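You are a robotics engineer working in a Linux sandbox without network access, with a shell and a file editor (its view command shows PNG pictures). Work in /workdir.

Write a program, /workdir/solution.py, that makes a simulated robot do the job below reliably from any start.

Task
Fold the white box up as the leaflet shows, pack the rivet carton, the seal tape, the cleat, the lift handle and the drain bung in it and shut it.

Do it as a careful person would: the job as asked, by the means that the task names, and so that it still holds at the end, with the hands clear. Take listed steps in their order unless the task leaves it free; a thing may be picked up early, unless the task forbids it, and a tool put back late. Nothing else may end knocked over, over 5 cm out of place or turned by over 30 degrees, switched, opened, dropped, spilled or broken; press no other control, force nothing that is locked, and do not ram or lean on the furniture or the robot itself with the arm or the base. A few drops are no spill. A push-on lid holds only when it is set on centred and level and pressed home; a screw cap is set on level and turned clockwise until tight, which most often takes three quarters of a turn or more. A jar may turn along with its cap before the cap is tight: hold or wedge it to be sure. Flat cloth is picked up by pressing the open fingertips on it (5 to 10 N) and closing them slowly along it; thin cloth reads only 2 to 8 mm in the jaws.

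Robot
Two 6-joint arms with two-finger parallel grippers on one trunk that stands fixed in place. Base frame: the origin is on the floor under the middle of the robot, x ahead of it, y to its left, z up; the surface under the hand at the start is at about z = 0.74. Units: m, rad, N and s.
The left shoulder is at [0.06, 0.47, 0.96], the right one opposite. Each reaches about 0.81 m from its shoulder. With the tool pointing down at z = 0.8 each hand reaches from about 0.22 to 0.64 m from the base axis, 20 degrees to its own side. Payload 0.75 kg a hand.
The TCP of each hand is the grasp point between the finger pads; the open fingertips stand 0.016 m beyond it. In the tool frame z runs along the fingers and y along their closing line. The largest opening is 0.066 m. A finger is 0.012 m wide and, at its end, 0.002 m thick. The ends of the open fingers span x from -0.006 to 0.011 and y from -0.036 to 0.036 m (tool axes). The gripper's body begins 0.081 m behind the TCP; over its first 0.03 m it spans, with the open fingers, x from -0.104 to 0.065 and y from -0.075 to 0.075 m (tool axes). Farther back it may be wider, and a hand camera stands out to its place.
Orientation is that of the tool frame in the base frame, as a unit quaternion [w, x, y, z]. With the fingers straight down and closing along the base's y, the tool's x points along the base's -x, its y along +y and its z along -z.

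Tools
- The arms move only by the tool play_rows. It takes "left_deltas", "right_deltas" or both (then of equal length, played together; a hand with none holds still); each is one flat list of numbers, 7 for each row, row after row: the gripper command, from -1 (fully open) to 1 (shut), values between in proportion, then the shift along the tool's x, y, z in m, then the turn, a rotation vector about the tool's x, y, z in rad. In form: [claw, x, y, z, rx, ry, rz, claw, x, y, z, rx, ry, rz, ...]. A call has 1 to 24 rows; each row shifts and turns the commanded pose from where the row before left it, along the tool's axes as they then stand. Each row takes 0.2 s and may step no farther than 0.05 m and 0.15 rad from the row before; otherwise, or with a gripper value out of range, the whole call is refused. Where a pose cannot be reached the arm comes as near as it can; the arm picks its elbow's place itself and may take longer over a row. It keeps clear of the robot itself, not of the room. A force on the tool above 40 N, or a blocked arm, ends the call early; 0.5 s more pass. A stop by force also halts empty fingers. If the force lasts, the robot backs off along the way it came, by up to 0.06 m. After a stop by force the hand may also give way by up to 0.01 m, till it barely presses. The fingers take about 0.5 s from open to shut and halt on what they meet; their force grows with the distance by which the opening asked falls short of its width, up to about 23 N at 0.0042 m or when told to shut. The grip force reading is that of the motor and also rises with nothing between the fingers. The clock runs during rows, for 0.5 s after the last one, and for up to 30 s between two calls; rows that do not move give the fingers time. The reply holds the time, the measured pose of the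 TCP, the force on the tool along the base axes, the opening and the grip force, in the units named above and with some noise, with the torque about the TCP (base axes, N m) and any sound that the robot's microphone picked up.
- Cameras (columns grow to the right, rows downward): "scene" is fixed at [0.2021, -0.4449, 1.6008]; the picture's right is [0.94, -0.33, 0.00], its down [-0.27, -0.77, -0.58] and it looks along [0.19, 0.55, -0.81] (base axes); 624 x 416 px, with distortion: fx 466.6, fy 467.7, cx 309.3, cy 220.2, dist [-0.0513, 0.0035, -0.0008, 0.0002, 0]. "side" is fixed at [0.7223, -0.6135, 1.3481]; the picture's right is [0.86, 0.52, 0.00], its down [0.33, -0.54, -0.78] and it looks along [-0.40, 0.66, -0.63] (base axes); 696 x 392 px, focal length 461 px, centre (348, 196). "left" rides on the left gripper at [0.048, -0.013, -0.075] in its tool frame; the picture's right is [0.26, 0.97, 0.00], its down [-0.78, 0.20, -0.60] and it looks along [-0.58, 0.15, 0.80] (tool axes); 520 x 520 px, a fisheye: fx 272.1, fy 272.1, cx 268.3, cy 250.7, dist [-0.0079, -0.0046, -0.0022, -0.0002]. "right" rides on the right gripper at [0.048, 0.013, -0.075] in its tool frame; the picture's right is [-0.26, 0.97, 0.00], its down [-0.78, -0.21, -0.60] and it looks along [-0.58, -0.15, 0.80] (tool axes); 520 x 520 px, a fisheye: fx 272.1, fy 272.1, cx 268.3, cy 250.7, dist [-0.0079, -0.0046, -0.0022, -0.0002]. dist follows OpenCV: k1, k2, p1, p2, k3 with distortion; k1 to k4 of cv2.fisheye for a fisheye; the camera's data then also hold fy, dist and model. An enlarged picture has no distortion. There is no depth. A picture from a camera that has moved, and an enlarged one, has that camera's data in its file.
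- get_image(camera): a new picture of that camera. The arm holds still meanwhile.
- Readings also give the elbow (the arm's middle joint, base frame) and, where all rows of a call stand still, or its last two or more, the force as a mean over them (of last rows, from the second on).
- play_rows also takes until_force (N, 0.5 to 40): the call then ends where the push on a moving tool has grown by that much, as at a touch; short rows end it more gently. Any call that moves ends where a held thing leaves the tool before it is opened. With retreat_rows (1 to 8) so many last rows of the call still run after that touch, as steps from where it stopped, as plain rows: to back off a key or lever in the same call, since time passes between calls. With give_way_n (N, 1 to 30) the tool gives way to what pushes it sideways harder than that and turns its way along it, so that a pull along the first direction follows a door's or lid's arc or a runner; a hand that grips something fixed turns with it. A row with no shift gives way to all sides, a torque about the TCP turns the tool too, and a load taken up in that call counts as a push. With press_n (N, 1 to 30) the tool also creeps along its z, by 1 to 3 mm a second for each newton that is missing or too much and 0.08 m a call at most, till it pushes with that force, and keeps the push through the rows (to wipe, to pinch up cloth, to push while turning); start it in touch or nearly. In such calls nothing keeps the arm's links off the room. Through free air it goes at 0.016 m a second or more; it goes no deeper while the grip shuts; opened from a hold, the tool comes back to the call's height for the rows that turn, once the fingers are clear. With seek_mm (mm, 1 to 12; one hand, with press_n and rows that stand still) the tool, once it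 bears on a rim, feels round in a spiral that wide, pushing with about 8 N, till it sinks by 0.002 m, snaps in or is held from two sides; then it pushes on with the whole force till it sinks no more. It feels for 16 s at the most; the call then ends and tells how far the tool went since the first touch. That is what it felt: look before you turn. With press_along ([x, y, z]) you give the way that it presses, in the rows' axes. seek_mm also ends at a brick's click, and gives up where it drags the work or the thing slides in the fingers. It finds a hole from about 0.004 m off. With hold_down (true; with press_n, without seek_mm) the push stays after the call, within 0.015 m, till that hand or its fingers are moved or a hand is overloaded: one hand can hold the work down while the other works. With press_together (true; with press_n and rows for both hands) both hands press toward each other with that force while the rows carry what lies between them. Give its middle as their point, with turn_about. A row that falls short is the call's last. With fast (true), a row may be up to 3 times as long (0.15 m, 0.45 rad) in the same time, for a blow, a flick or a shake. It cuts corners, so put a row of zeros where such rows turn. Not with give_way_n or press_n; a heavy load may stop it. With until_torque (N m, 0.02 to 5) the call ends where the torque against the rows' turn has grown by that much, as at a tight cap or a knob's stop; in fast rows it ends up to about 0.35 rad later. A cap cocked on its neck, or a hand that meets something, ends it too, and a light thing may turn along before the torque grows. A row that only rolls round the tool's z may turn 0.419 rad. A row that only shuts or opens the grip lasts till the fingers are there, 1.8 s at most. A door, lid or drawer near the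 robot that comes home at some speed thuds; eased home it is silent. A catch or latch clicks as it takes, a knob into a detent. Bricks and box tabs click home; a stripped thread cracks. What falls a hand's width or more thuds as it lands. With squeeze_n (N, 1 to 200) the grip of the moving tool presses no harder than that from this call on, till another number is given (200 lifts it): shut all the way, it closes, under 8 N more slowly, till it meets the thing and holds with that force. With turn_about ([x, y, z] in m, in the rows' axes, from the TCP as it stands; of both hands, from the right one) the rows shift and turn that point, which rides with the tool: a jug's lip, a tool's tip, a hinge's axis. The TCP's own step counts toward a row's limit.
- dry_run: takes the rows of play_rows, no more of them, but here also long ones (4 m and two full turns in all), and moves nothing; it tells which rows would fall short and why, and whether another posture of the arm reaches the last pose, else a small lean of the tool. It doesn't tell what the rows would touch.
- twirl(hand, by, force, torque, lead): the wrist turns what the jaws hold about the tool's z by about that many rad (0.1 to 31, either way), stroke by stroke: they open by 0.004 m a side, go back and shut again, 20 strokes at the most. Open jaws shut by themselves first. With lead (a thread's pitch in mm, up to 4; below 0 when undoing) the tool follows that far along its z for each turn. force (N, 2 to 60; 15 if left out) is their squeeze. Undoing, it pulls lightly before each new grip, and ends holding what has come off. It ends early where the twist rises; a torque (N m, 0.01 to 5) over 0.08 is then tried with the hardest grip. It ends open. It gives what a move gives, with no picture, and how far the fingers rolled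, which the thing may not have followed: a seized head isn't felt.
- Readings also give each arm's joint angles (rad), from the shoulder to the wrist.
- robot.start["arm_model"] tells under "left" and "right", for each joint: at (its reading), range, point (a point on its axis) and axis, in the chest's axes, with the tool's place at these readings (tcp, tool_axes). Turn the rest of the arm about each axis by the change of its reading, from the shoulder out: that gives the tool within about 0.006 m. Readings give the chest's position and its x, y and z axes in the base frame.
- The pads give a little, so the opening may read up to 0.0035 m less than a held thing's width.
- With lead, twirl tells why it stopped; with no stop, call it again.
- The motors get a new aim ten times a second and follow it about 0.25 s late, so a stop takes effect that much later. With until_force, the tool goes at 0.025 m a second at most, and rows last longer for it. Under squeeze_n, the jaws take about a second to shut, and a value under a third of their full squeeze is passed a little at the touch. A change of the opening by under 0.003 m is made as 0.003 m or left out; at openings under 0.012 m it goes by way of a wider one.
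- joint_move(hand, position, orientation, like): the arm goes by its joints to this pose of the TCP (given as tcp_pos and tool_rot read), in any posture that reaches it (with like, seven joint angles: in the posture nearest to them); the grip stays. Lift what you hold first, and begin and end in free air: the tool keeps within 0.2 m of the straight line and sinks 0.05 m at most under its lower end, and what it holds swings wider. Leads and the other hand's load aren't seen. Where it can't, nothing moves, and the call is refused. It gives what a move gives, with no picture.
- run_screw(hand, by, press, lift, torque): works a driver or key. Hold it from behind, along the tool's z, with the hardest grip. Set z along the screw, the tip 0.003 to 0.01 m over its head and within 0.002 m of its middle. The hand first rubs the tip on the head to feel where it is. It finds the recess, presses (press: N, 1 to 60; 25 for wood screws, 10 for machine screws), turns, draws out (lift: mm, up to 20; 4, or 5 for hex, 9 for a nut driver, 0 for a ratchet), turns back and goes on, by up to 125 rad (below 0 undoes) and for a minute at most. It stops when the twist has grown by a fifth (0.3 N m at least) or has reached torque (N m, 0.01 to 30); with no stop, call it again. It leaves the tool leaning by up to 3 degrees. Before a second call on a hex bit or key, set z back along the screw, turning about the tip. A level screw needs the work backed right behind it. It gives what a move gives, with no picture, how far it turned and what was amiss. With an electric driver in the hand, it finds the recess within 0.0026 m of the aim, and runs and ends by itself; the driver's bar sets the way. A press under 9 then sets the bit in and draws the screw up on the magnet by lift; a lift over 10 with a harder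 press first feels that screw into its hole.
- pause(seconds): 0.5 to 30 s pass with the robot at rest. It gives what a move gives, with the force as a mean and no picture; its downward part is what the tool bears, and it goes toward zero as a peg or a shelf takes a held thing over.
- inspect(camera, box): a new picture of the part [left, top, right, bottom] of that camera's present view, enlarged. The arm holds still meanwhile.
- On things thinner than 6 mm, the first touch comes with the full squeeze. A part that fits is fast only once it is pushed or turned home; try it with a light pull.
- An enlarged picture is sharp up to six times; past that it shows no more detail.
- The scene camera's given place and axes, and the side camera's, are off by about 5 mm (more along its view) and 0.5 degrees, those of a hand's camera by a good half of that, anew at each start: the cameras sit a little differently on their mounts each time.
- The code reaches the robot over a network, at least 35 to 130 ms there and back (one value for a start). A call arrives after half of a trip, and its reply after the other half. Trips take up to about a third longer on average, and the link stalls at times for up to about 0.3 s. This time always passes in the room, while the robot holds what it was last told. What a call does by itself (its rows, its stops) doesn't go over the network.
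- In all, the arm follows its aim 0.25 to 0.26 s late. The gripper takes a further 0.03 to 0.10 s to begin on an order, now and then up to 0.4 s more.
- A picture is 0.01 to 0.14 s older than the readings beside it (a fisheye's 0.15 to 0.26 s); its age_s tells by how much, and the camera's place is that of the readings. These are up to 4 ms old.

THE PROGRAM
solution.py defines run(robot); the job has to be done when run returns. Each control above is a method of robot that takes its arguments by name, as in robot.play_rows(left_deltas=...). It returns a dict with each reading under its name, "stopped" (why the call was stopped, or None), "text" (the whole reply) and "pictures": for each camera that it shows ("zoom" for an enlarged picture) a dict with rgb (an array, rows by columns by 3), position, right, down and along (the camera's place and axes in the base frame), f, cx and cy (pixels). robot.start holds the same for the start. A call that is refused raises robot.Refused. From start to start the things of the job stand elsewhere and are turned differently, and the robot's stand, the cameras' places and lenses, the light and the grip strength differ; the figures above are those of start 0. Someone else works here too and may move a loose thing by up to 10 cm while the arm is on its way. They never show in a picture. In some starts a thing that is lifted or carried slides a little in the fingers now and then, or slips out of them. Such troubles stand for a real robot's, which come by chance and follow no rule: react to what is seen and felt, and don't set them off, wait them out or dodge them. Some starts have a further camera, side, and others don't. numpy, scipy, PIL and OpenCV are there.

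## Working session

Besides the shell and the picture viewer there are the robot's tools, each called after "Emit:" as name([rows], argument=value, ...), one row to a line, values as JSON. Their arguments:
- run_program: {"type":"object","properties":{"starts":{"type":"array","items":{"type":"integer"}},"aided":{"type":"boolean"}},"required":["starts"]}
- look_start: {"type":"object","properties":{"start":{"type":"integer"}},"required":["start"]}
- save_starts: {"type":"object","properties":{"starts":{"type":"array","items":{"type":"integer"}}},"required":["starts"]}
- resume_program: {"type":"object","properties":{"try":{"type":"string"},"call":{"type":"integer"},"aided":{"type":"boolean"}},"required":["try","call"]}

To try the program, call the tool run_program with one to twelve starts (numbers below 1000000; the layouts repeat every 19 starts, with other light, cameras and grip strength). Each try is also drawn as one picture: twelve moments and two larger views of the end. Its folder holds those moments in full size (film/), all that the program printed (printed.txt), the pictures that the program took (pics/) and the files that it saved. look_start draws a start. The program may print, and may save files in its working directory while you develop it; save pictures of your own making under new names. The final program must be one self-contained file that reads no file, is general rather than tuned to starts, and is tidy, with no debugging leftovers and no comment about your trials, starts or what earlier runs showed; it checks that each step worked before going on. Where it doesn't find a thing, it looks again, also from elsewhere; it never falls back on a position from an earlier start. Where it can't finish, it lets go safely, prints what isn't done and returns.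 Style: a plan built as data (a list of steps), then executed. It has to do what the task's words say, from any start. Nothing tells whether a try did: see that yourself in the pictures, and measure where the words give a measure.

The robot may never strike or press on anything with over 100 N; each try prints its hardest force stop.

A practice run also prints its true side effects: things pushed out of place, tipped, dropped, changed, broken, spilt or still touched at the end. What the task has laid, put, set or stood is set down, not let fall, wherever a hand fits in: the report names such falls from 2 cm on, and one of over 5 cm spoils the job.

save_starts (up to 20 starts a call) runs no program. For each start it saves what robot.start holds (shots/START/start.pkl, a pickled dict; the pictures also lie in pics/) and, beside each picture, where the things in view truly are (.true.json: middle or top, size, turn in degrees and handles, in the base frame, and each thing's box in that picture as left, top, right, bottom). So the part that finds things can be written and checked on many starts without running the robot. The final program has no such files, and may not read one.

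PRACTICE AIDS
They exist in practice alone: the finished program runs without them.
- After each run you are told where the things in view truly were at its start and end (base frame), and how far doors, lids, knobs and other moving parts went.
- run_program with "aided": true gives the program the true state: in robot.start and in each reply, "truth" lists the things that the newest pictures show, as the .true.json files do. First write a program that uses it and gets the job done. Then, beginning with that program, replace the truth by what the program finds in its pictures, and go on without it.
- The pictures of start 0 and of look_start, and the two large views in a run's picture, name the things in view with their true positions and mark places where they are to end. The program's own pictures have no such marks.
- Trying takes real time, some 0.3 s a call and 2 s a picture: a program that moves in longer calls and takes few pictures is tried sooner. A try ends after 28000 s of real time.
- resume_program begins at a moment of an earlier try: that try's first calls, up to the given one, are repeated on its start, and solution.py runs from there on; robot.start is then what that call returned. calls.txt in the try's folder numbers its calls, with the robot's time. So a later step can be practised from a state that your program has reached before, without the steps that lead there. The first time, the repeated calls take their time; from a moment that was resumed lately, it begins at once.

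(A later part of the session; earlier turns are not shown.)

```bash
cd /workdir && grep -n "def lid_lift" -A8 dev/moves.py; ls runs/166_start433/film runs/166_start433/pics; cat > /tmp/fl.py <<'E'
exec(open('/workdir/dev/vt.py').read())
for back,lid,flap in ((39,0,65),(39,0,55),(35,0,65),(45,0,65)):
  box=Box(0.345,0.1,np.radians(-9)); box.lock(); box['back']=back; box['lid']=lid; box['flap']=flap
  out=[]
  for k,g in enumerate(lid_raise(box)[:7]):
    b=box.copy({'back':np.linspace(back,90,6)[max(k-1,0)]}); t=b.frames()[0][INDEX['flap']]; poly=OUTLINES[INDEX['flap']]
    v0,v1=poly[:,1].min(),poly[:,1].max()
    P=np.array([[0,v0,0],[0,v1,0]])@t[:3,:3].T+t[:3,3]
    tool=pose(g.p,g.r)@inv(TIP); out.append((((P-tool[:3,3])@tool[:3,:3])[:,[0,2]]*1000).round().astype(int).tolist())
  print(back,flap,out)
E
python3 /tmp/fl.py; python3 -c "
import cv2; im=cv2.imread('runs/166_start433/film.png'); print(im.shape); cv2.imwrite('pics/a.png',im[im.shape[0]*45//100:])"
```

```text
150:def lid_lift(box, angle, clear=0):
151-    """The fingers' edges behind the crease of the flap, the lid and the back wall standing at angle."""
152-    v, up = polar(192, angle)
153-    return at(box, (0, 84 + v + clear, up - 28), lean(22, -90), -90, 50)
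154-
155-
156-def lid_push(box, angle, reach, force=0):
157-    """The fingertips on the lid, which is folded by angle, reach mm from its crease."""
158-    corner = 1.5 + 5.5 * abs(np.cos(np.radians(angle + 32)))
runs/166_start433/film:
00_0s.png
01_38s.png
02_69s.png
03_121s.png
04_175s.png
05_245s.png
06_304s.png
07_424s.png
08_589s.png
09_770s.png
10_855s.png
11_914s.png

runs/166_start433/pics:
575_right.json
575_right.png
576_scene.json
576_scene.png
39 65 [[[35, -3], [59, -36]], [[21, -9], [45, -42]], [[21, -9], [51, -37]], [[21, -9], [56, -32]], [[21, -9], [59, -25]], [[21, -9], [61, -18]], [[21, -9], [62, -11]]]
39 55 [[[35, -3], [53, -40]], [[21, -9], [39, -46]], [[21, -9], [46, -42]], [[21, -9], [51, -37]], [[21, -9], [56, -31]], [[21, -9], [59, -25]], [[21, -9], [61, -18]]]
35 65 [[[35, -3], [57, -38]], [[21, -9], [43, -44]], [[21, -9], [49, -39]], [[21, -9], [55, -33]], [[21, -9], [59, -26]], [[21, -9], [61, -19]], [[21, -9], [62, -11]]]
45 65 [[[35, -3], [63, -34]], [[21, -9], [49, -39]], [[21, -9], [53, -35]], [[21, -9], [57, -29]], [[21, -9], [60, -23]], [[21, -9], [62, -17]], [[21, -9], [62, -11]]]
(1000, 1280, 3)
```

View /workdir/pics/a.png

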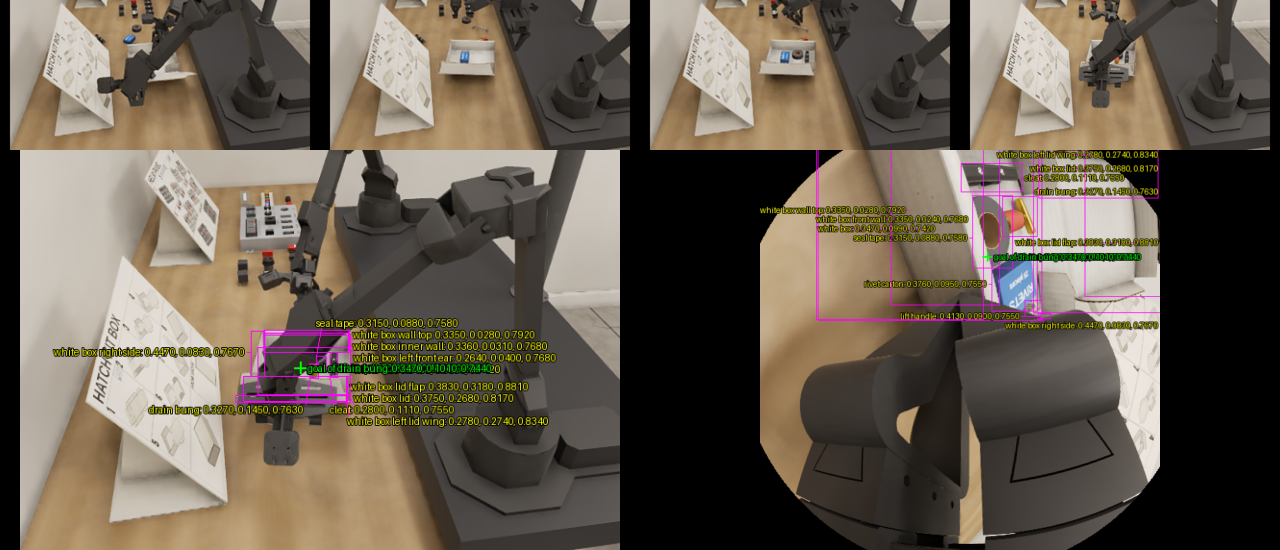

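```bash
cd /workdir && cat > solution.py <<'E'
def run(robot):
    for k in range(14):
        r = robot.get_image(camera="right")
        print(r.get("time"), *[(t["name"][-4:], *[round(1000 * c) for c in t["centre"]], round(t["yaw"]), t.get("tilt")) for t in r["truth"] if t["name"] in ("white box", "seal tape", "drain bung")])
E
```

```text
(no output)
```

Emit:
resume_program(try="164_start433", call=521, aided=true)

```text
start 433: the program ran to its end; ended at 915 s after 14 calls; force stops 0; side effects: kit plug on the floor; kit box front is still touched; kit box flap is still touched; picture: runs/167_start433/film.png
truly, at the start (base frame, m): white box middle [0.329, 0.251, 0.741], turned 28.0 degrees; rivet carton middle [0.441, -0.058, 0.75], turned -123.0 degrees; white box inside top [0.328, 0.252, 0.743], turned 28.0 degrees; seal tape middle [0.401, -0.154, 0.749], turned -178.0 degrees; cleat middle [0.583, -0.077, 0.749], turned 124.0 degrees; lift handle middle [0.279, -0.141, 0.75], turned -32.0 degrees; drain bung middle [0.281, -0.037, 0.75], turned 15.0 degrees; lamp rocker middle [0.32, -0.28, 0.759], turned -87.0 degrees; voltmeter middle [0.405, -0.295, 0.754], turned -86.0 degrees; cube relay middle [0.48, -0.305, 0.758], turned -85.0 degrees; lamp rocker middle [0.32, -0.336, 0.759], turned -94.0 degrees; power outlet barrel middle [0.405, -0.37, 0.76], turned -90.0 degrees; cube relay middle [0.48, -0.371, 0.758], turned -93.0 degrees; lamp rocker middle [0.32, -0.392, 0.759], turned -88.0 degrees; white box front wall middle [0.376, 0.161, 0.741], turned to -0.0 degrees (shut 90.0, open 0.0); white box wall top middle [0.389, 0.136, 0.741], turned to -0.0 degrees (shut 90.0, open 0.0)
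truly, at the end (base frame, m): white box middle [0.353, 0.101, 0.741], turned -8.0 degrees; rivet carton middle [0.379, 0.09, 0.753], turned -97.0 degrees; white box inside top [0.353, 0.103, 0.743], turned -8.0 degrees; seal tape middle [0.303, 0.16, 0.752], turned -165.0 degrees; cleat middle [0.265, 0.116, 0.752], turned 86.0 degrees; lift handle middle [0.416, 0.089, 0.753], turned -98.0 degrees; drain bung middle [0.246, 1.058, 0.271], turned -129.0 degrees; white box wall top middle [0.343, 0.028, 0.791], turned to 89.8 degrees (shut 90.0, open 0.0); white box lid flap middle [0.385, 0.34, 0.858], turned to 65.1 degrees (shut 90.0, open 0.0); white box front wall middle [0.342, 0.025, 0.766], turned to 89.4 degrees (shut 90.0, open 0.0); white box inner wall middle [0.343, 0.032, 0.766], turned to 89.4 degrees (shut 90.0, open 0.0); white box lid middle [0.377, 0.28, 0.802], turned to -2.0 degrees (shut 90.0, open 0.0); white box right lid wing middle [0.471, 0.261, 0.82], turned to 93.7 degrees (shut 90.0, open 0.0); white box left lid wing middle [0.28, 0.287, 0.82], turned to 89.9 degrees (shut 90.0, open 0.0); white box left side middle [0.252, 0.115, 0.766], turned to 89.2 degrees (shut 90.0, open 0.0); white box right side middle [0.453, 0.087, 0.766], turned to 89.8 degrees (shut 90.0, open 0.0)
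truly, parts that move: white box front wall turns from 90 (shut) to 0 (open) degrees: -0 at the start, -0 to 90.2 on the way, 89.4 at the end; white box wall top turns from 90 (shut) to 0 (open) degrees: -0 at the start, -0 to 89.9 on the way, 89.8 at the end; white box inner wall turns from 90 (shut) to 0 (open) degrees: 89.3 at the start, 89.3 to 89.4 on the way, 89.4 at the end; white box lid flap turns from 90 (shut) to 0 (open) degrees: 65.3 at the start, 65.1 to 65.3 on the way, 65.1 at the end; white box lid turns from 90 (shut) to 0 (open) degrees: -0.1 at the start, -2 to -0.1 on the way, -2 at the end; white box left lid wing turns from 90 (shut) to 0 (open) degrees: 92.8 at the start, 89.9 to 92.8 on the way, 89.9 at the end; white box right side turns from 90 (shut) to 0 (open) degrees: 89.8 at the start, 89.8 to 89.8 on the way, 89.8 at the end; white box right lid wing turns from 90 (shut) to 0 (open) degrees: 93.7 at the start, 93.7 to 93.7 on the way, 93.7 at the end
None (' box', 345, 101, 741, -10, 0) ('tape', 318, 82, 752, 30, 0) ('bung', 327, 134, 753, 81, 11)
None (' box', 345, 101, 741, -10, 0) ('tape', 319, 83, 752, 30, 0) ('bung', 327, 134, 753, 81, 11)
None (' box', 349, 99, 743, -9, 1) ('tape', 311, 95, 765, 45, 9) ('bung', 324, 159, 777, -12, 35)
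None (' box', 353, 100, 742, -8, 0) ('tape', 310, 125, 784, 127, 53) ('bung', 306, 260, 846, 18, 64)
None (' box', 353, 101, 741, -8, 0) ('tape', 307, 158, 766, -152, 40) ('bung', 298, 346, 898, 70, 139)
None (' box', 353, 101, 741, -8, 0) ('tape', 300, 158, 763, -162, 27) ('bung', 290, 412, 902, -142, 75)
None (' box', 353, 101, 741, -8, 0) ('tape', 301, 160, 755, -167, 7) ('bung', 290, 483, 866, -51, 124)
None (' box', 353, 101, 741, -8, 0) ('tape', 303, 160, 752, -165, 0) ('bung', 285, 560, 802, 53, 13)
None (' box', 353, 101, 741, -8, 0) ('tape', 303, 160, 752, -165, 0) ('bung', 280, 655, 688, -126, 76)
None (' box', 353, 101, 741, -8, 0) ('tape', 303, 160, 752, -165, 0) ('bung', 281, 754, 559, 124, 52)
None (' box', 353, 101, 741, -8, 0) ('tape', 303, 160, 752, -165, 0) ('bung', 287, 845, 390, 11, 116)
None (' box', 353, 101, 741, -8, 0) ('tape', 303, 160, 752, -165, 0) ('bung', 283, 934, 190, -117, 146)
None (' box', 353, 101, 741, -8, 0) ('tape', 303, 160, 752, -165, 0) ('bung', 270, 1024, 87, 164, 98)
None (' box', 353, 101, 741, -8, 0) ('tape', 303, 160, 752, -165, 0) ('bung', 252, 1048, 223, -172, 67)
```

```bash
cd /workdir && sed -n 1,26p dev/packing.py; grep -n "def slots" -A8 dev/*.py | grep -v old | head -10; grep -n "def slot_reach" -A8 dev/moves.py dev/packing.py; cat > /tmp/sl.py <<'E'
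exec(open('/tmp/ur.py').read())
def note_thing(*a): pass
j,view=surveyed('161_start429'); rig=j.rig; rig.ground=Ground(); th=j.things['drain bung']
for p in ((0.35,0.07,-10),(0.345,0.1,-10),(0.345,0.16,4),(0.367,0.234,0),(0.30,0.2,-6),(0.33,0.085,0)):
    box=tray(*p,back=39,flap=65,near_wing=92,far_wing=92); out=[]
    for v in (32,38):
        th.slot=np.array([-21,v])/1000; pk=Packer(rig,box,th)
        for h in HANDS:
            r=[max(pk.room(hand,g,t) for t in slots(box,th,g[0])) for hand,g in pk.ways if hand==h and g[2]==0 and th.width(g[0])==th.grip[2]]
            out.append(f"{v}{h[0]} {max(r)*1000:.0f} n={sum(x>0 for x in r)}")
    print(p,out)
E
python3 /tmp/sl.py
```

```text
# ---------------------------------------------------------------- planning how a thing gets into the box
class Packer:
    """Finds a hand, a grip and a place to set a thing down: in the box, or first at a handier spot on the table."""

    def __init__(self, rig, box, thing):
        self.rig, self.box, self.thing, self.balls = rig, box, thing, box_balls(box, 0.015)
        self.ways = [(hand, grip) for grip in thing.grips() for hand in HANDS[::-1]]

    def room(self, hand, grip, t):
        """The spare room of a hand at the thing, if that lay at t, and on its way up from there."""
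        rig, goal = self.rig, grasp(self.thing, t, *grip)
        q, above = (rig.joints_for(hand, g) for g in (goal, goal.but(UP * CARRY)))
        room = min(joint_room(q), joint_room(above))
        if room < -0.004 or np.abs(above - q).max() > 3:
            return room - 1
        if in_tray(self.box, t):
            gap = goal.gap - 0.01
            return min(rig.room(**{hand: goal}), tray_room(self.box, rig.cal.tool(hand, q), gap, body(hand, q, gap)))
        return min(room, rig.room(**{hand: goal}), apart(body(hand, q, goal.gap), self.balls) - 0.012)

    def takes(self, ways, t):
        """These ways to take the thing at t with their room, the best first."""
        return sorted(((min(self.room(*way, t), 0.003), way) for way in ways), key=first, reverse=True)

dev/moves.py:235:def slots(box, thing, turn):
dev/moves.py-236-    """The two ways round in which a thing lies at its place in the box."""
dev/moves.py-237-    yaw = -np.radians(turn) * thing.round
dev/moves.py-238-    return [box.t @ pose([*thing.slot, BOARD], rz(yaw + s * np.pi / 2)) for s in (-1, 1)]
dev/moves.py-239-
dev/moves.py-240-
dev/moves.py-241-def in_tray(box, t, margin=0.0):
dev/moves.py-242-    return (np.abs((inv(box.t) @ t)[:2, 3]) - margin < [0.1, 0.073]).all()
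dev/moves.py-243-
dev/moves.py:277:def slot_reach(box, hand, thing):
dev/moves.py-278-    return {hand: at(box, (*thing.slot * 1000, 6), lean(25 * (hand == "right"), 90), 270, thing.grip[2] * 1000 + 20)}
(0.35, 0.07, -10) ['32l 25 n=17', '32r 15 n=10', '38l 25 n=17', '38r 14 n=9']
(0.345, 0.1, -10) ['32l 29 n=17', '32r 10 n=5', '38l 29 n=17', '38r 9 n=5']
(0.345, 0.16, 4) ['32l 34 n=17', '32r -2 n=0', '38l 31 n=17', '38r -4 n=0']
(0.367, 0.234, 0) ['32l 35 n=17', '32r -1019 n=0', '38l 35 n=17', '38r -1019 n=0']
(0.3, 0.2, -6) ['32l 17 n=17', '32r -14 n=0', '38l 17 n=17', '38r -19 n=0']
(0.33, 0.085, 0) ['32l 27 n=17', '32r 14 n=9', '38l 28 n=17', '38r 13 n=9']
```

```bash
cd /workdir && sed -i 's/(-10, 10, 20), (-21, 32), 15),/(-10, 10, 20), (-21, 38), 15),/' dev/things.py && python3 dev/final.py && diff /tmp/solution_164.py solution.py; cp solution.py /tmp/solution_168.py && rm -rf /tmp/dev_168 && cp -r dev /tmp/dev_168
```

```text
undefined set()
unused []
2301 lines; longest 133
937c937
<      (-10, 10, 20), (-21, 32), 15),
---
>      (-10, 10, 20), (-21, 38), 15),
```

Emit:
run_program(starts=[438,439,440,441,442,452])

```text
start 438: the program ran to its end; ended at 909 s after 505 calls; force stops 0; side effects: none; picture: runs/168_start438/film.png
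truly, at the start (base frame, m): white box middle [0.31, 0.175, 0.741], turned -1.0 degrees; rivet carton middle [0.394, -0.08, 0.75], turned -134.0 degrees; white box inside top [0.31, 0.177, 0.743], turned -1.0 degrees; seal tape middle [0.524, -0.23, 0.749], turned -107.0 degrees; cleat middle [0.368, -0.257, 0.749], turned 150.0 degrees; lift handle middle [0.513, -0.061, 0.75], turned 115.0 degrees; drain bung middle [0.295, -0.109, 0.75], turned 32.0 degrees; white box inner wall middle [0.307, 0.019, 0.741], turned to -0.0 degrees (shut 90.0, open 0.0); white box wall top middle [0.307, 0.046, 0.741], turned to -0.0 degrees (shut 90.0, open 0.0); white box front wall middle [0.308, 0.074, 0.741], turned to -0.0 degrees (shut 90.0, open 0.0); lamp rocker middle [0.37, -0.33, 0.759], turned -87.0 degrees; white box left front ear middle [0.182, 0.075, 0.741], turned to -0.0 degrees (shut 90.0, open 0.0); white box left side middle [0.183, 0.177, 0.741], turned to 0.0 degrees (shut 90.0, open 0.0); white box right front ear middle [0.434, 0.071, 0.741], turned to -0.0 degrees (shut 90.0, open 0.0); voltmeter middle [0.455, -0.345, 0.754], turned -86.0 degrees; lamp rocker middle [0.37, -0.386, 0.759], turned -94.0 degrees
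truly, at the end (base frame, m): white box middle [0.321, 0.063, 0.741], turned 8.0 degrees; rivet carton middle [0.353, 0.064, 0.753], turned -82.0 degrees; white box inside top [0.321, 0.065, 0.743], turned 8.0 degrees; seal tape middle [0.3, 0.035, 0.752], turned 134.0 degrees; cleat middle [0.258, 0.057, 0.752], turned -84.0 degrees; lift handle middle [0.391, 0.07, 0.753], turned 98.0 degrees; drain bung middle [0.295, 0.094, 0.753], turned 98.0 degrees; lamp rocker middle [0.37, -0.386, 0.759], turned -94.0 degrees; lamp rocker middle [0.37, -0.442, 0.759], turned -88.0 degrees; lamp rocker middle [0.37, -0.33, 0.759], turned -87.0 degrees; horn rocker middle [0.37, -0.498, 0.759], turned -92.0 degrees; power outlet barrel middle [0.455, -0.42, 0.76], turned -90.0 degrees; voltmeter middle [0.455, -0.345, 0.754], turned -86.0 degrees; main switch grip middle [0.455, -0.488, 0.756], turned -96.0 degrees; cube relay middle [0.53, -0.421, 0.758], turned -93.0 degrees; cube relay middle [0.53, -0.355, 0.758], turned -85.0 degrees
truly, parts that move: white box inner wall turns from 90 (shut) to 0 (open) degrees: -0 at the start, -0 to 110.7 on the way, 88.2 at the end; white box wall top turns from 90 (shut) to 0 (open) degrees: -0 at the start, -0.1 to 97.3 on the way, 91 at the end; white box front wall turns from 90 (shut) to 0 (open) degrees: -0 at the start, -1.8 to 90.6 on the way, 89.4 at the end; white box left front ear turns from 90 (shut) to 0 (open) degrees: -0 at the start, -30.1 to 153.3 on the way, 89.6 at the end; white box left side turns from 90 (shut) to 0 (open) degrees: 0 at the start, 0 to 149.1 on the way, 89.8 at the end; white box right front ear turns from 90 (shut) to 0 (open) degrees: -0 at the start, -26.4 to 153.4 on the way, 89.6 at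 the end; white box lid flap turns from 90 (shut) to 0 (open) degrees: 0 at the start, -10.3 to 116.6 on the way, 86.1 at the end; white box lid turns from 90 (shut) to 0 (open) degrees: 0 at the start, -5.4 to 93.6 on the way, 93.6 at the end
Done: find the blank and the things
Done: fold the far side up
Done: fold the near side up
Done: fold the near back ear in
Done: fold the far back ear in
Done: fold the far front ear in
Done: fold the near front ear in
Done: raise the front wall
Done: roll the inner wall over
Done: press the tabs home
Done: lift the lid off the table
Done: fold the far wing
Done: crease the far wing
Done: fold the near wing
Done: crease the near wing
Done: fold the flap
Done: bring the tray near the things
Done: pack the rivet carton
Done: pack the seal tape
Done: pack the cleat
Done: pack the lift handle
Done: pack the drain bung
Done: shut the lid
Done: take the hands away

start 439: the program ran to its end; ended at 954 s after 533 calls; force stops 0; side effects: none; picture: runs/168_start439/film.png
truly, at the start (base frame, m): white box middle [0.385, 0.121, 0.741], turned -11.0 degrees; rivet carton middle [0.479, -0.116, 0.75], turned 160.0 degrees; white box inside top [0.386, 0.123, 0.743], turned -11.0 degrees; seal tape middle [0.472, -0.257, 0.749], turned -120.0 degrees; cleat middle [0.575, -0.063, 0.749], turned 158.0 degrees; lift handle middle [0.625, -0.219, 0.75], turned -1.0 degrees; drain bung middle [0.357, -0.17, 0.75], turned 26.0 degrees; white box left side middle [0.261, 0.145, 0.741], turned to 0.0 degrees (shut 90.0, open 0.0); white box front wall middle [0.366, 0.022, 0.741], turned to -0.0 degrees (shut 90.0, open 0.0); white box left front ear middle [0.242, 0.044, 0.741], turned to -0.0 degrees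 (shut 90.0, open 0.0); white box wall top middle [0.361, -0.006, 0.741], turned to -0.0 degrees (shut 90.0, open 0.0); white box back wall middle [0.404, 0.221, 0.741], turned to -0.0 degrees (shut 90.0, open 0.0); white box left back ear middle [0.28, 0.244, 0.741], turned to 0.0 degrees (shut 90.0, open 0.0); white box inner wall middle [0.356, -0.033, 0.741], turned to -0.0 degrees (shut 90.0, open 0.0); white box right side middle [0.509, 0.098, 0.741], turned to 0.0 degrees (shut 90.0, open 0.0); white box right front ear middle [0.49, -0.003, 0.741], turned to -0.0 degrees (shut 90.0, open 0.0)
truly, at the end (base frame, m): white box middle [0.356, 0.062, 0.741], turned -10.0 degrees; white box inside top [0.356, 0.064, 0.743], turned -10.0 degrees; cleat middle [0.291, 0.071, 0.752], turned -100.0 degrees; drain bung middle [0.34, 0.101, 0.753], turned 80.0 degrees; lamp rocker middle [0.37, -0.386, 0.759], turned -94.0 degrees; lamp rocker middle [0.37, -0.442, 0.759], turned -88.0 degrees; lamp rocker middle [0.37, -0.33, 0.759], turned -87.0 degrees; horn rocker middle [0.37, -0.498, 0.759], turned -92.0 degrees; power outlet barrel middle [0.455, -0.42, 0.76], turned -90.0 degrees; voltmeter middle [0.455, -0.345, 0.754], turned -86.0 degrees; main switch grip middle [0.455, -0.488, 0.756], turned -96.0 degrees; cube relay middle [0.53, -0.421, 0.758], turned -93.0 degrees; cube relay middle [0.53, -0.355, 0.758], turned -85.0 degrees; white box left back ear middle [0.295, 0.147, 0.766], turned to 89.5 degrees (shut 90.0, open 0.0); white box back wall middle [0.369, 0.138, 0.766], turned to 88.9 degrees (shut 90.0, open 0.0)
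truly, parts that move: white box left side turns from 90 (shut) to 0 (open) degrees: 0 at the start, 0 to 147 on the way, 89.1 at the end; white box front wall turns from 90 (shut) to 0 (open) degrees: -0 at the start, -1.3 to 91 on the way, 89.4 at the end; white box left front ear turns from 90 (shut) to 0 (open) degrees: -0 at the start, -24.3 to 154.4 on the way, 89.6 at the end; white box wall top turns from 90 (shut) to 0 (open) degrees: -0 at the start, -0.1 to 97.5 on the way, 88.7 at the end; white box back wall turns from 90 (shut) to 0 (open) degrees: -0 at the start, -1.5 to 90.5 on the way, 88.9 at the end; white box left back ear turns from 90 (shut) to 0 (open) degrees: 0 at the start, -24.6 to 155.1 on the way, 89.5 at the end; white box inner wall turns from 90 (shut) to 0 (open) degrees: -0 at the start, -0 to 110.6 on the way, 90.5 at the end; white box right side turns from 90 (shut) to 0 (open) degrees: 0 at the start, 0 to 146.8 on the way, 89.8 at the end
Done: find the blank and the things
Done: fold the far side up
Done: fold the near side up
Done: fold the near back ear in
Done: fold the far back ear in
Done: fold the far front ear in
Done: fold the near front ear in
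Done: raise the front wall
Done: roll the inner wall over
Done: press the tabs home
Done: lift the lid off the table
Done: fold the far wing
Done: crease the far wing
Done: fold the near wing
Done: crease the near wing
Done: fold the flap
Done: bring the tray near the things
Done: pack the rivet carton
Done: pack the seal tape
Done: pack the cleat
Done: pack the lift handle
Done: pack the drain bung
Done: shut the lid
Done: take the hands away

start 440: the program ran to its end; ended at 982 s after 527 calls; force stops 0; side effects: none; picture: runs/168_start440/film.png
truly, at the start (base frame, m): white box middle [0.336, 0.142, 0.741], turned 24.0 degrees; rivet carton middle [0.4, -0.235, 0.75], turned 0.0 degrees; white box inside top [0.335, 0.144, 0.743], turned 24.0 degrees; seal tape middle [0.334, -0.148, 0.749], turned 163.0 degrees; cleat middle [0.498, -0.054, 0.749], turned -15.0 degrees; lift handle middle [0.548, -0.193, 0.75], turned 118.0 degrees; drain bung middle [0.45, -0.172, 0.75], turned -18.0 degrees; white box front wall middle [0.378, 0.05, 0.741], turned to -0.0 degrees (shut 90.0, open 0.0); white box wall top middle [0.389, 0.025, 0.741], turned to -0.0 degrees (shut 90.0, open 0.0); lamp rocker middle [0.32, -0.28, 0.759], turned -87.0 degrees; white box inner wall middle [0.401, 0.0, 0.741], turned to -0.0 degrees (shut 90.0, open 0.0); white box left front ear middle [0.264, -0.003, 0.741], turned to -0.0 degrees (shut 90.0, open 0.0); voltmeter middle [0.405, -0.295, 0.754], turned -86.0 degrees; lamp rocker middle [0.32, -0.336, 0.759], turned -94.0 degrees; white box left side middle [0.221, 0.09, 0.741], turned to 0.0 degrees (shut 90.0, open 0.0); white box right front ear middle [0.493, 0.101, 0.741], turned to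 -0.0 degrees (shut 90.0, open 0.0)
truly, at the end (base frame, m): white box middle [0.33, 0.074, 0.741], turned -2.0 degrees; rivet carton middle [0.359, 0.074, 0.753], turned -91.0 degrees; white box inside top [0.33, 0.075, 0.743], turned -2.0 degrees; seal tape middle [0.307, 0.049, 0.752], turned 43.0 degrees; cleat middle [0.264, 0.078, 0.752], turned 88.0 degrees; lift handle middle [0.396, 0.072, 0.753], turned -92.0 degrees; drain bung middle [0.309, 0.108, 0.753], turned 88.0 degrees; lamp rocker middle [0.32, -0.392, 0.759], turned -88.0 degrees; horn rocker middle [0.32, -0.448, 0.759], turned -92.0 degrees; lamp rocker middle [0.32, -0.336, 0.759], turned -94.0 degrees; lamp rocker middle [0.32, -0.28, 0.759], turned -87.0 degrees; power outlet barrel middle [0.405, -0.37, 0.76], turned -90.0 degrees; main switch grip middle [0.405, -0.438, 0.756], turned -96.0 degrees; voltmeter middle [0.405, -0.295, 0.754], turned -86.0 degrees; cube relay middle [0.48, -0.371, 0.758], turned -93.0 degrees; cube relay middle [0.48, -0.305, 0.758], turned -85.0 degrees
truly, parts that move: white box front wall turns from 90 (shut) to 0 (open) degrees: -0 at the start, -2.9 to 90.6 on the way, 89.4 at the end; white box wall top turns from 90 (shut) to 0 (open) degrees: -0 at the start, -0.1 to 97.4 on the way, 91.3 at the end; white box inner wall turns from 90 (shut) to 0 (open) degrees: -0 at the start, -0 to 109.6 on the way, 87.9 at the end; white box left front ear turns from 90 (shut) to 0 (open) degrees: -0 at the start, -28.2 to 153.8 on the way, 89.6 at the end; white box left side turns from 90 (shut) to 0 (open) degrees: 0 at the start, 0 to 148.6 on the way, 89.3 at the end; white box right front ear turns from 90 (shut) to 0 (open) degrees: -0 at the start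, -40.2 to 152.1 on the way, 89.6 at the end; white box lid flap turns from 90 (shut) to 0 (open) degrees: 0 at the start, -7.9 to 116.5 on the way, 86.2 at the end; white box lid turns from 90 (shut) to 0 (open) degrees: 0 at the start, -4.9 to 93.5 on the way, 93.5 at the end
Done: find the blank and the things
Done: fold the far side up
Done: fold the near side up
Done: fold the near back ear in
Done: fold the far back ear in
Done: fold the far front ear in
Done: fold the near front ear in
Done: raise the front wall
Done: roll the inner wall over
Done: press the tabs home
Done: lift the lid off the table
Done: fold the far wing
Done: crease the far wing
Done: fold the near wing
Done: crease the near wing
Done: fold the flap
Done: bring the tray near the things
Done: pack the rivet carton
Done: pack the seal tape
Done: pack the cleat
Done: pack the lift handle
Done: pack the drain bung
Done: shut the lid
Done: take the hands away

start 441: the program ran to its end; ended at 992 s after 553 calls; force stops 0; side effects: none; picture: runs/168_start441/film.png
truly, at the start (base frame, m): white box middle [0.484, 0.214, 0.741], turned 4.0 degrees; rivet carton middle [0.32, -0.048, 0.75], turned 129.0 degrees; white box inside top [0.484, 0.215, 0.743], turned 4.0 degrees; seal tape middle [0.55, -0.033, 0.749], turned 18.0 degrees; cleat middle [0.442, -0.042, 0.749], turned 28.0 degrees; lift handle middle [0.537, -0.129, 0.75], turned 99.0 degrees; drain bung middle [0.435, -0.125, 0.75], turned -22.0 degrees; white box left side middle [0.358, 0.205, 0.741], turned to 0.0 degrees (shut 90.0, open 0.0); white box left front ear middle [0.365, 0.103, 0.741], turned to -0.0 degrees (shut 90.0, open 0.0); white box left back ear middle [0.352, 0.306,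 0.741], turned to 0.0 degrees (shut 90.0, open 0.0); white box front wall middle [0.491, 0.112, 0.741], turned to -0.0 degrees (shut 90.0, open 0.0); white box wall top middle [0.493, 0.085, 0.741], turned to -0.0 degrees (shut 90.0, open 0.0); white box back wall middle [0.478, 0.315, 0.741], turned to -0.0 degrees (shut 90.0, open 0.0); white box inner wall middle [0.495, 0.057, 0.741], turned to -0.0 degrees (shut 90.0, open 0.0); white box left lid wing middle [0.356, 0.406, 0.741], turned to 0.0 degrees (shut 90.0, open 0.0); white box right side middle [0.61, 0.222, 0.741], turned to 0.0 degrees (shut 90.0, open 0.0)
truly, at the end (base frame, m): white box middle [0.371, 0.117, 0.741], turned 0.0 degrees; rivet carton middle [0.4, 0.121, 0.753], turned 90.0 degrees; white box inside top [0.371, 0.119, 0.743], turned 0.0 degrees; seal tape middle [0.35, 0.091, 0.752], turned 73.0 degrees; cleat middle [0.306, 0.119, 0.752], turned 90.0 degrees; lift handle middle [0.436, 0.116, 0.753], turned -90.0 degrees; drain bung middle [0.35, 0.153, 0.753], turned 89.0 degrees; horn rocker middle [0.37, -0.398, 0.759], turned -92.0 degrees; lamp rocker middle [0.37, -0.342, 0.759], turned -88.0 degrees; lamp rocker middle [0.37, -0.286, 0.759], turned -94.0 degrees; main switch grip middle [0.455, -0.388, 0.756], turned -96.0 degrees; lamp rocker middle [0.37, -0.23, 0.759], turned -87.0 degrees; power outlet barrel middle [0.455, -0.32, 0.76], turned -90.0 degrees; white box left back ear middle [0.297, 0.191, 0.766], turned to 89.6 degrees (shut 90.0, open 0.0); voltmeter middle [0.455, -0.245, 0.754], turned -86.0 degrees; white box back wall middle [0.371, 0.195, 0.766], turned to 87.6 degrees (shut 90.0, open 0.0)
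truly, parts that move: white box left side turns from 90 (shut) to 0 (open) degrees: 0 at the start, 0 to 147.7 on the way, 89.7 at the end; white box left front ear turns from 90 (shut) to 0 (open) degrees: -0 at the start, -26.3 to 152.9 on the way, 89.6 at the end; white box left back ear turns from 90 (shut) to 0 (open) degrees: 0 at the start, -26.6 to 154.8 on the way, 89.6 at the end; white box front wall turns from 90 (shut) to 0 (open) degrees: -0 at the start, -2.3 to 90.7 on the way, 89.4 at the end; white box wall top turns from 90 (shut) to 0 (open) degrees: -0 at the start, -0.1 to 97.3 on the way, 87.1 at the end; white box back wall turns from 90 (shut) to 0 (open) degrees: -0 at the start, -1 to 90.5 on the way, 87.6 at the end; white box inner wall turns from 90 (shut) to 0 (open) degrees: -0 at the start, -0 to 110.2 on the way, 92 at the end; white box left lid wing turns from 90 (shut) to 0 (open) degrees: 0 at the start, 0 to 166.2 on the way, 94.1 at the end
Done: find the blank and the things
Done: fold the far side up
Done: fold the near side up
Done: fold the near back ear in
Done: fold the far back ear in
Done: fold the far front ear in
Done: fold the near front ear in
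Done: raise the front wall
Done: roll the inner wall over
Done: press the tabs home
Done: lift the lid off the table
Done: fold the far wing
Done: crease the far wing
Done: fold the near wing
Done: crease the near wing
Done: fold the flap
Done: bring the tray near the things
Done: pack the rivet carton
Done: pack the seal tape
Done: pack the cleat
Done: pack the lift handle
Done: pack the drain bung
Done: shut the lid
Done: take the hands away

start 442: the program ran to its end; ended at 989 s after 536 calls; force stops 0; side effects: kit tape on the floor; kit tape was dropped, not set down; picture: runs/168_start442/film.png
truly, at the start (base frame, m): white box middle [0.388, 0.143, 0.741], turned -21.0 degrees; rivet carton middle [0.361, -0.146, 0.75], turned 108.0 degrees; white box inside top [0.388, 0.144, 0.743], turned -21.0 degrees; seal tape middle [0.649, -0.194, 0.749], turned -98.0 degrees; cleat middle [0.511, -0.297, 0.749], turned 33.0 degrees; lift handle middle [0.499, -0.056, 0.75], turned 178.0 degrees; drain bung middle [0.539, -0.183, 0.75], turned 31.0 degrees; white box left front ear middle [0.234, 0.091, 0.741], turned to -0.0 degrees (shut 90.0, open 0.0); white box front wall middle [0.352, 0.048, 0.741], turned to -0.0 degrees (shut 90.0, open 0.0); white box wall top middle [0.342, 0.022, 0.741], turned to -0.0 degrees (shut 90.0, open 0.0); white box inner wall middle [0.333, -0.004, 0.741], turned to -0.0 degrees (shut 90.0, open 0.0); white box left side middle [0.27, 0.187, 0.741], turned to 0.0 degrees (shut 90.0, open 0.0); lamp rocker middle [0.42, -0.38, 0.759], turned -87.0 degrees; white box right front ear middle [0.47, 0.002, 0.741], turned to -0.0 degrees (shut 90.0, open 0.0); white box left back ear middle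 [0.305, 0.281, 0.741], turned to 0.0 degrees (shut 90.0, open 0.0); white box back wall middle [0.423, 0.237, 0.741], turned to -0.0 degrees (shut 90.0, open 0.0)
truly, at the end (base frame, m): white box middle [0.368, 0.073, 0.741], turned -13.0 degrees; rivet carton middle [0.396, 0.065, 0.753], turned 77.0 degrees; white box inside top [0.368, 0.075, 0.743], turned -13.0 degrees; seal tape middle [0.251, 0.075, 0.024], turned -113.0 degrees; lift handle middle [0.435, 0.059, 0.753], turned -104.0 degrees; lamp rocker middle [0.42, -0.38, 0.759], turned -87.0 degrees; lamp rocker middle [0.42, -0.436, 0.759], turned -94.0 degrees; lamp rocker middle [0.42, -0.492, 0.759], turned -88.0 degrees; horn rocker middle [0.42, -0.548, 0.759], turned -92.0 degrees; voltmeter middle [0.505, -0.395, 0.754], turned -86.0 degrees; power outlet barrel middle [0.505, -0.47, 0.76], turned -90.0 degrees; main switch grip middle [0.505, -0.538, 0.756], turned -96.0 degrees; white box left back ear middle [0.312, 0.161, 0.766], turned to 89.4 degrees (shut 90.0, open 0.0); cube relay middle [0.58, -0.405, 0.758], turned -85.0 degrees; white box back wall middle [0.386, 0.149, 0.766], turned to 87.5 degrees (shut 90.0, open 0.0); cube relay middle [0.58, -0.471, 0.758], turned -93.0 degrees
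truly, parts that move: white box left front ear turns from 90 (shut) to 0 (open) degrees: -0 at the start, -21.1 to 153.4 on the way, 89.6 at the end; white box front wall turns from 90 (shut) to 0 (open) degrees: -0 at the start, -1.3 to 91.1 on the way, 89.4 at the end; white box wall top turns from 90 (shut) to 0 (open) degrees: -0 at the start, -0.1 to 97.3 on the way, 91.7 at the end; white box inner wall turns from 90 (shut) to 0 (open) degrees: -0 at the start, -0 to 110.3 on the way, 87.5 at the end; white box left side turns from 90 (shut) to 0 (open) degrees: 0 at the start, 0 to 145.7 on the way, 89.8 at the end; white box right front ear turns from 90 (shut) to 0 (open) degrees: -0 at the start, -25.1 to 153 on the way, 89.6 at the end; white box left back ear turns from 90 (shut) to 0 (open) degrees: 0 at the start, -21.4 to 154.6 on the way, 89.4 at the end; white box back wall turns from 90 (shut) to 0 (open) degrees: -0 at the start, -1 to 90.5 on the way, 87.5 at the end
Done: find the blank and the things
Done: fold the far side up
Done: fold the near side up
Done: fold the near back ear in
Done: fold the far back ear in
Done: fold the far front ear in
Done: fold the near front ear in
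Done: raise the front wall
Done: roll the inner wall over
Done: press the tabs home
Done: lift the lid off the table
Done: fold the far wing
Done: crease the far wing
Done: fold the near wing
Done: crease the near wing
Done: fold the flap
Done: bring the tray near the things
Done: pack the rivet carton
Done: pack the seal tape
Done: pack the cleat
Done: pack the lift handle
Done: pack the drain bung
Done: shut the lid
Done: take the hands away

start 452: the program ran to its end; ended at 970 s after 534 calls; force stops 0; side effects: none; picture: runs/168_start452/film.png
truly, at the start (base frame, m): white box middle [0.329, 0.251, 0.741], turned 28.0 degrees; rivet carton middle [0.441, -0.058, 0.75], turned -123.0 degrees; white box inside top [0.328, 0.252, 0.743], turned 28.0 degrees; seal tape middle [0.401, -0.154, 0.749], turned -178.0 degrees; cleat middle [0.583, -0.077, 0.749], turned 124.0 degrees; lift handle middle [0.279, -0.141, 0.75], turned -32.0 degrees; drain bung middle [0.281, -0.037, 0.75], turned 15.0 degrees; white box right side middle [0.44, 0.309, 0.741], turned to 0.0 degrees (shut 90.0, open 0.0); leaflet middle [0.617, 0.235, 0.873], turned -85.0 degrees; white box right front ear middle [0.488, 0.219, 0.741], turned to -0.0 degrees (shut 90.0, open 0.0); white box front wall middle [0.376, 0.161, 0.741], turned to -0.0 degrees (shut 90.0, open 0.0); white box wall top middle [0.389, 0.136, 0.741], turned to -0.0 degrees (shut 90.0, open 0.0); white box right back ear middle [0.393, 0.398, 0.741], turned to 0.0 degrees (shut 90.0, open 0.0); white box inner wall middle [0.401, 0.112, 0.741], turned to -0.0 degrees (shut 90.0, open 0.0); white box back wall middle [0.281, 0.34, 0.741], turned to -0.0 degrees (shut 90.0, open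 0.0); lamp rocker middle [0.32, -0.28, 0.759], turned -87.0 degrees
truly, at the end (base frame, m): white box middle [0.338, 0.105, 0.741], turned -7.0 degrees; rivet carton middle [0.368, 0.099, 0.753], turned -97.0 degrees; white box inside top [0.338, 0.107, 0.743], turned -7.0 degrees; seal tape middle [0.313, 0.082, 0.752], turned -92.0 degrees; cleat middle [0.275, 0.11, 0.752], turned 84.0 degrees; lift handle middle [0.404, 0.098, 0.753], turned -96.0 degrees; drain bung middle [0.32, 0.144, 0.753], turned 83.0 degrees; lamp rocker middle [0.32, -0.392, 0.759], turned -88.0 degrees; horn rocker middle [0.32, -0.448, 0.759], turned -92.0 degrees; lamp rocker middle [0.32, -0.336, 0.759], turned -94.0 degrees; lamp rocker middle [0.32, -0.28, 0.759], turned -87.0 degrees; power outlet barrel middle [0.405, -0.37, 0.76], turned -90.0 degrees; main switch grip middle [0.405, -0.438, 0.756], turned -96.0 degrees; voltmeter middle [0.405, -0.295, 0.754], turned -86.0 degrees; cube relay middle [0.48, -0.371, 0.758], turned -93.0 degrees; cube relay middle [0.48, -0.305, 0.758], turned -85.0 degrees
truly, parts that move: white box right side turns from 90 (shut) to 0 (open) degrees: 0 at the start, 0 to 150.2 on the way, 89.8 at the end; white box right front ear turns from 90 (shut) to 0 (open) degrees: -0 at the start, -34 to 152.1 on the way, 89.6 at the end; white box front wall turns from 90 (shut) to 0 (open) degrees: -0 at the start, -1.2 to 90.6 on the way, 89.4 at the end; white box wall top turns from 90 (shut) to 0 (open) degrees: -0 at the start, -0.2 to 97.4 on the way, 89.2 at the end; white box right back ear turns from 90 (shut) to 0 (open) degrees: 0 at the start, -34.5 to 153.4 on the way, 90.1 at the end; white box inner wall turns from 90 (shut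) to 0 (open) degrees: -0 at the start, -0 to 109.7 on the way, 90 at the end; white box back wall turns from 90 (shut) to 0 (open) degrees: -0 at the start, -1.1 to 90.5 on the way, 87.6 at the end; white box lid turns from 90 (shut) to 0 (open) degrees: -0 at the start, -7.1 to 94.5 on the way, 94.5 at the end
Done: find the blank and the things
Done: fold the far side up
Done: fold the near side up
Done: fold the near back ear in
Done: fold the far back ear in
Done: fold the far front ear in
Done: fold the near front ear in
Done: raise the front wall
Done: roll the inner wall over
Done: press the tabs home
Done: lift the lid off the table
Done: fold the far wing
Done: crease the far wing
Done: fold the near wing
Done: crease the near wing
Done: fold the flap
Done: bring the tray near the things
Done: pack the rivet carton
Done: pack the seal tape
Done: pack the cleat
Done: pack the lift handle
Done: pack the drain bung
Done: shut the lid
Done: take the hands away
```

```bash
cd /workdir && P=runs/168_start442/pics; grep -n "def seek_thing" -A22 dev/job.py; python3 dev/mont.py 6 290 $(ls $P/*.png | sort | awk -F/ '{split($4,a,"_"); if (a[1]>455) print}' | head -18)
```

```text
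529:    def seek_thing(self, thing, near=None):
530-        """Look for a thing where it should be, then all over the table; tells whether it was seen."""
531-        if near is not None and self.look_at(thing, near):
532-            return True
533-        views = []
534-        for h in HANDS:
535-            self.park()
536-            views += self.tour(h, OVER_TABLE[h])
537-        overhead = Overhead(views, self.box)
538-        self.note_things(overhead)
539-        return self.follow_up(thing, overhead)
540-
541-    def follow_up(self, thing, overhead):
542-        """Look closely at the likeliest places for a thing, one after another; tells whether it was seen."""
543-        ruled_out = [other.t[:3, 3] for other in self.loose_things(but=thing)]
544-        for _ in range(3):
545-            score, t = thing.find(overhead, *WITHIN_REACH, ruled_out)
546-            if score > 0.15 and self.look_at(thing, t[:3, 3]):
547-                return True
548-            ruled_out.append(t[:3, 3])
549-        return False
550-
551-    def look_at(self, thing, near):
```

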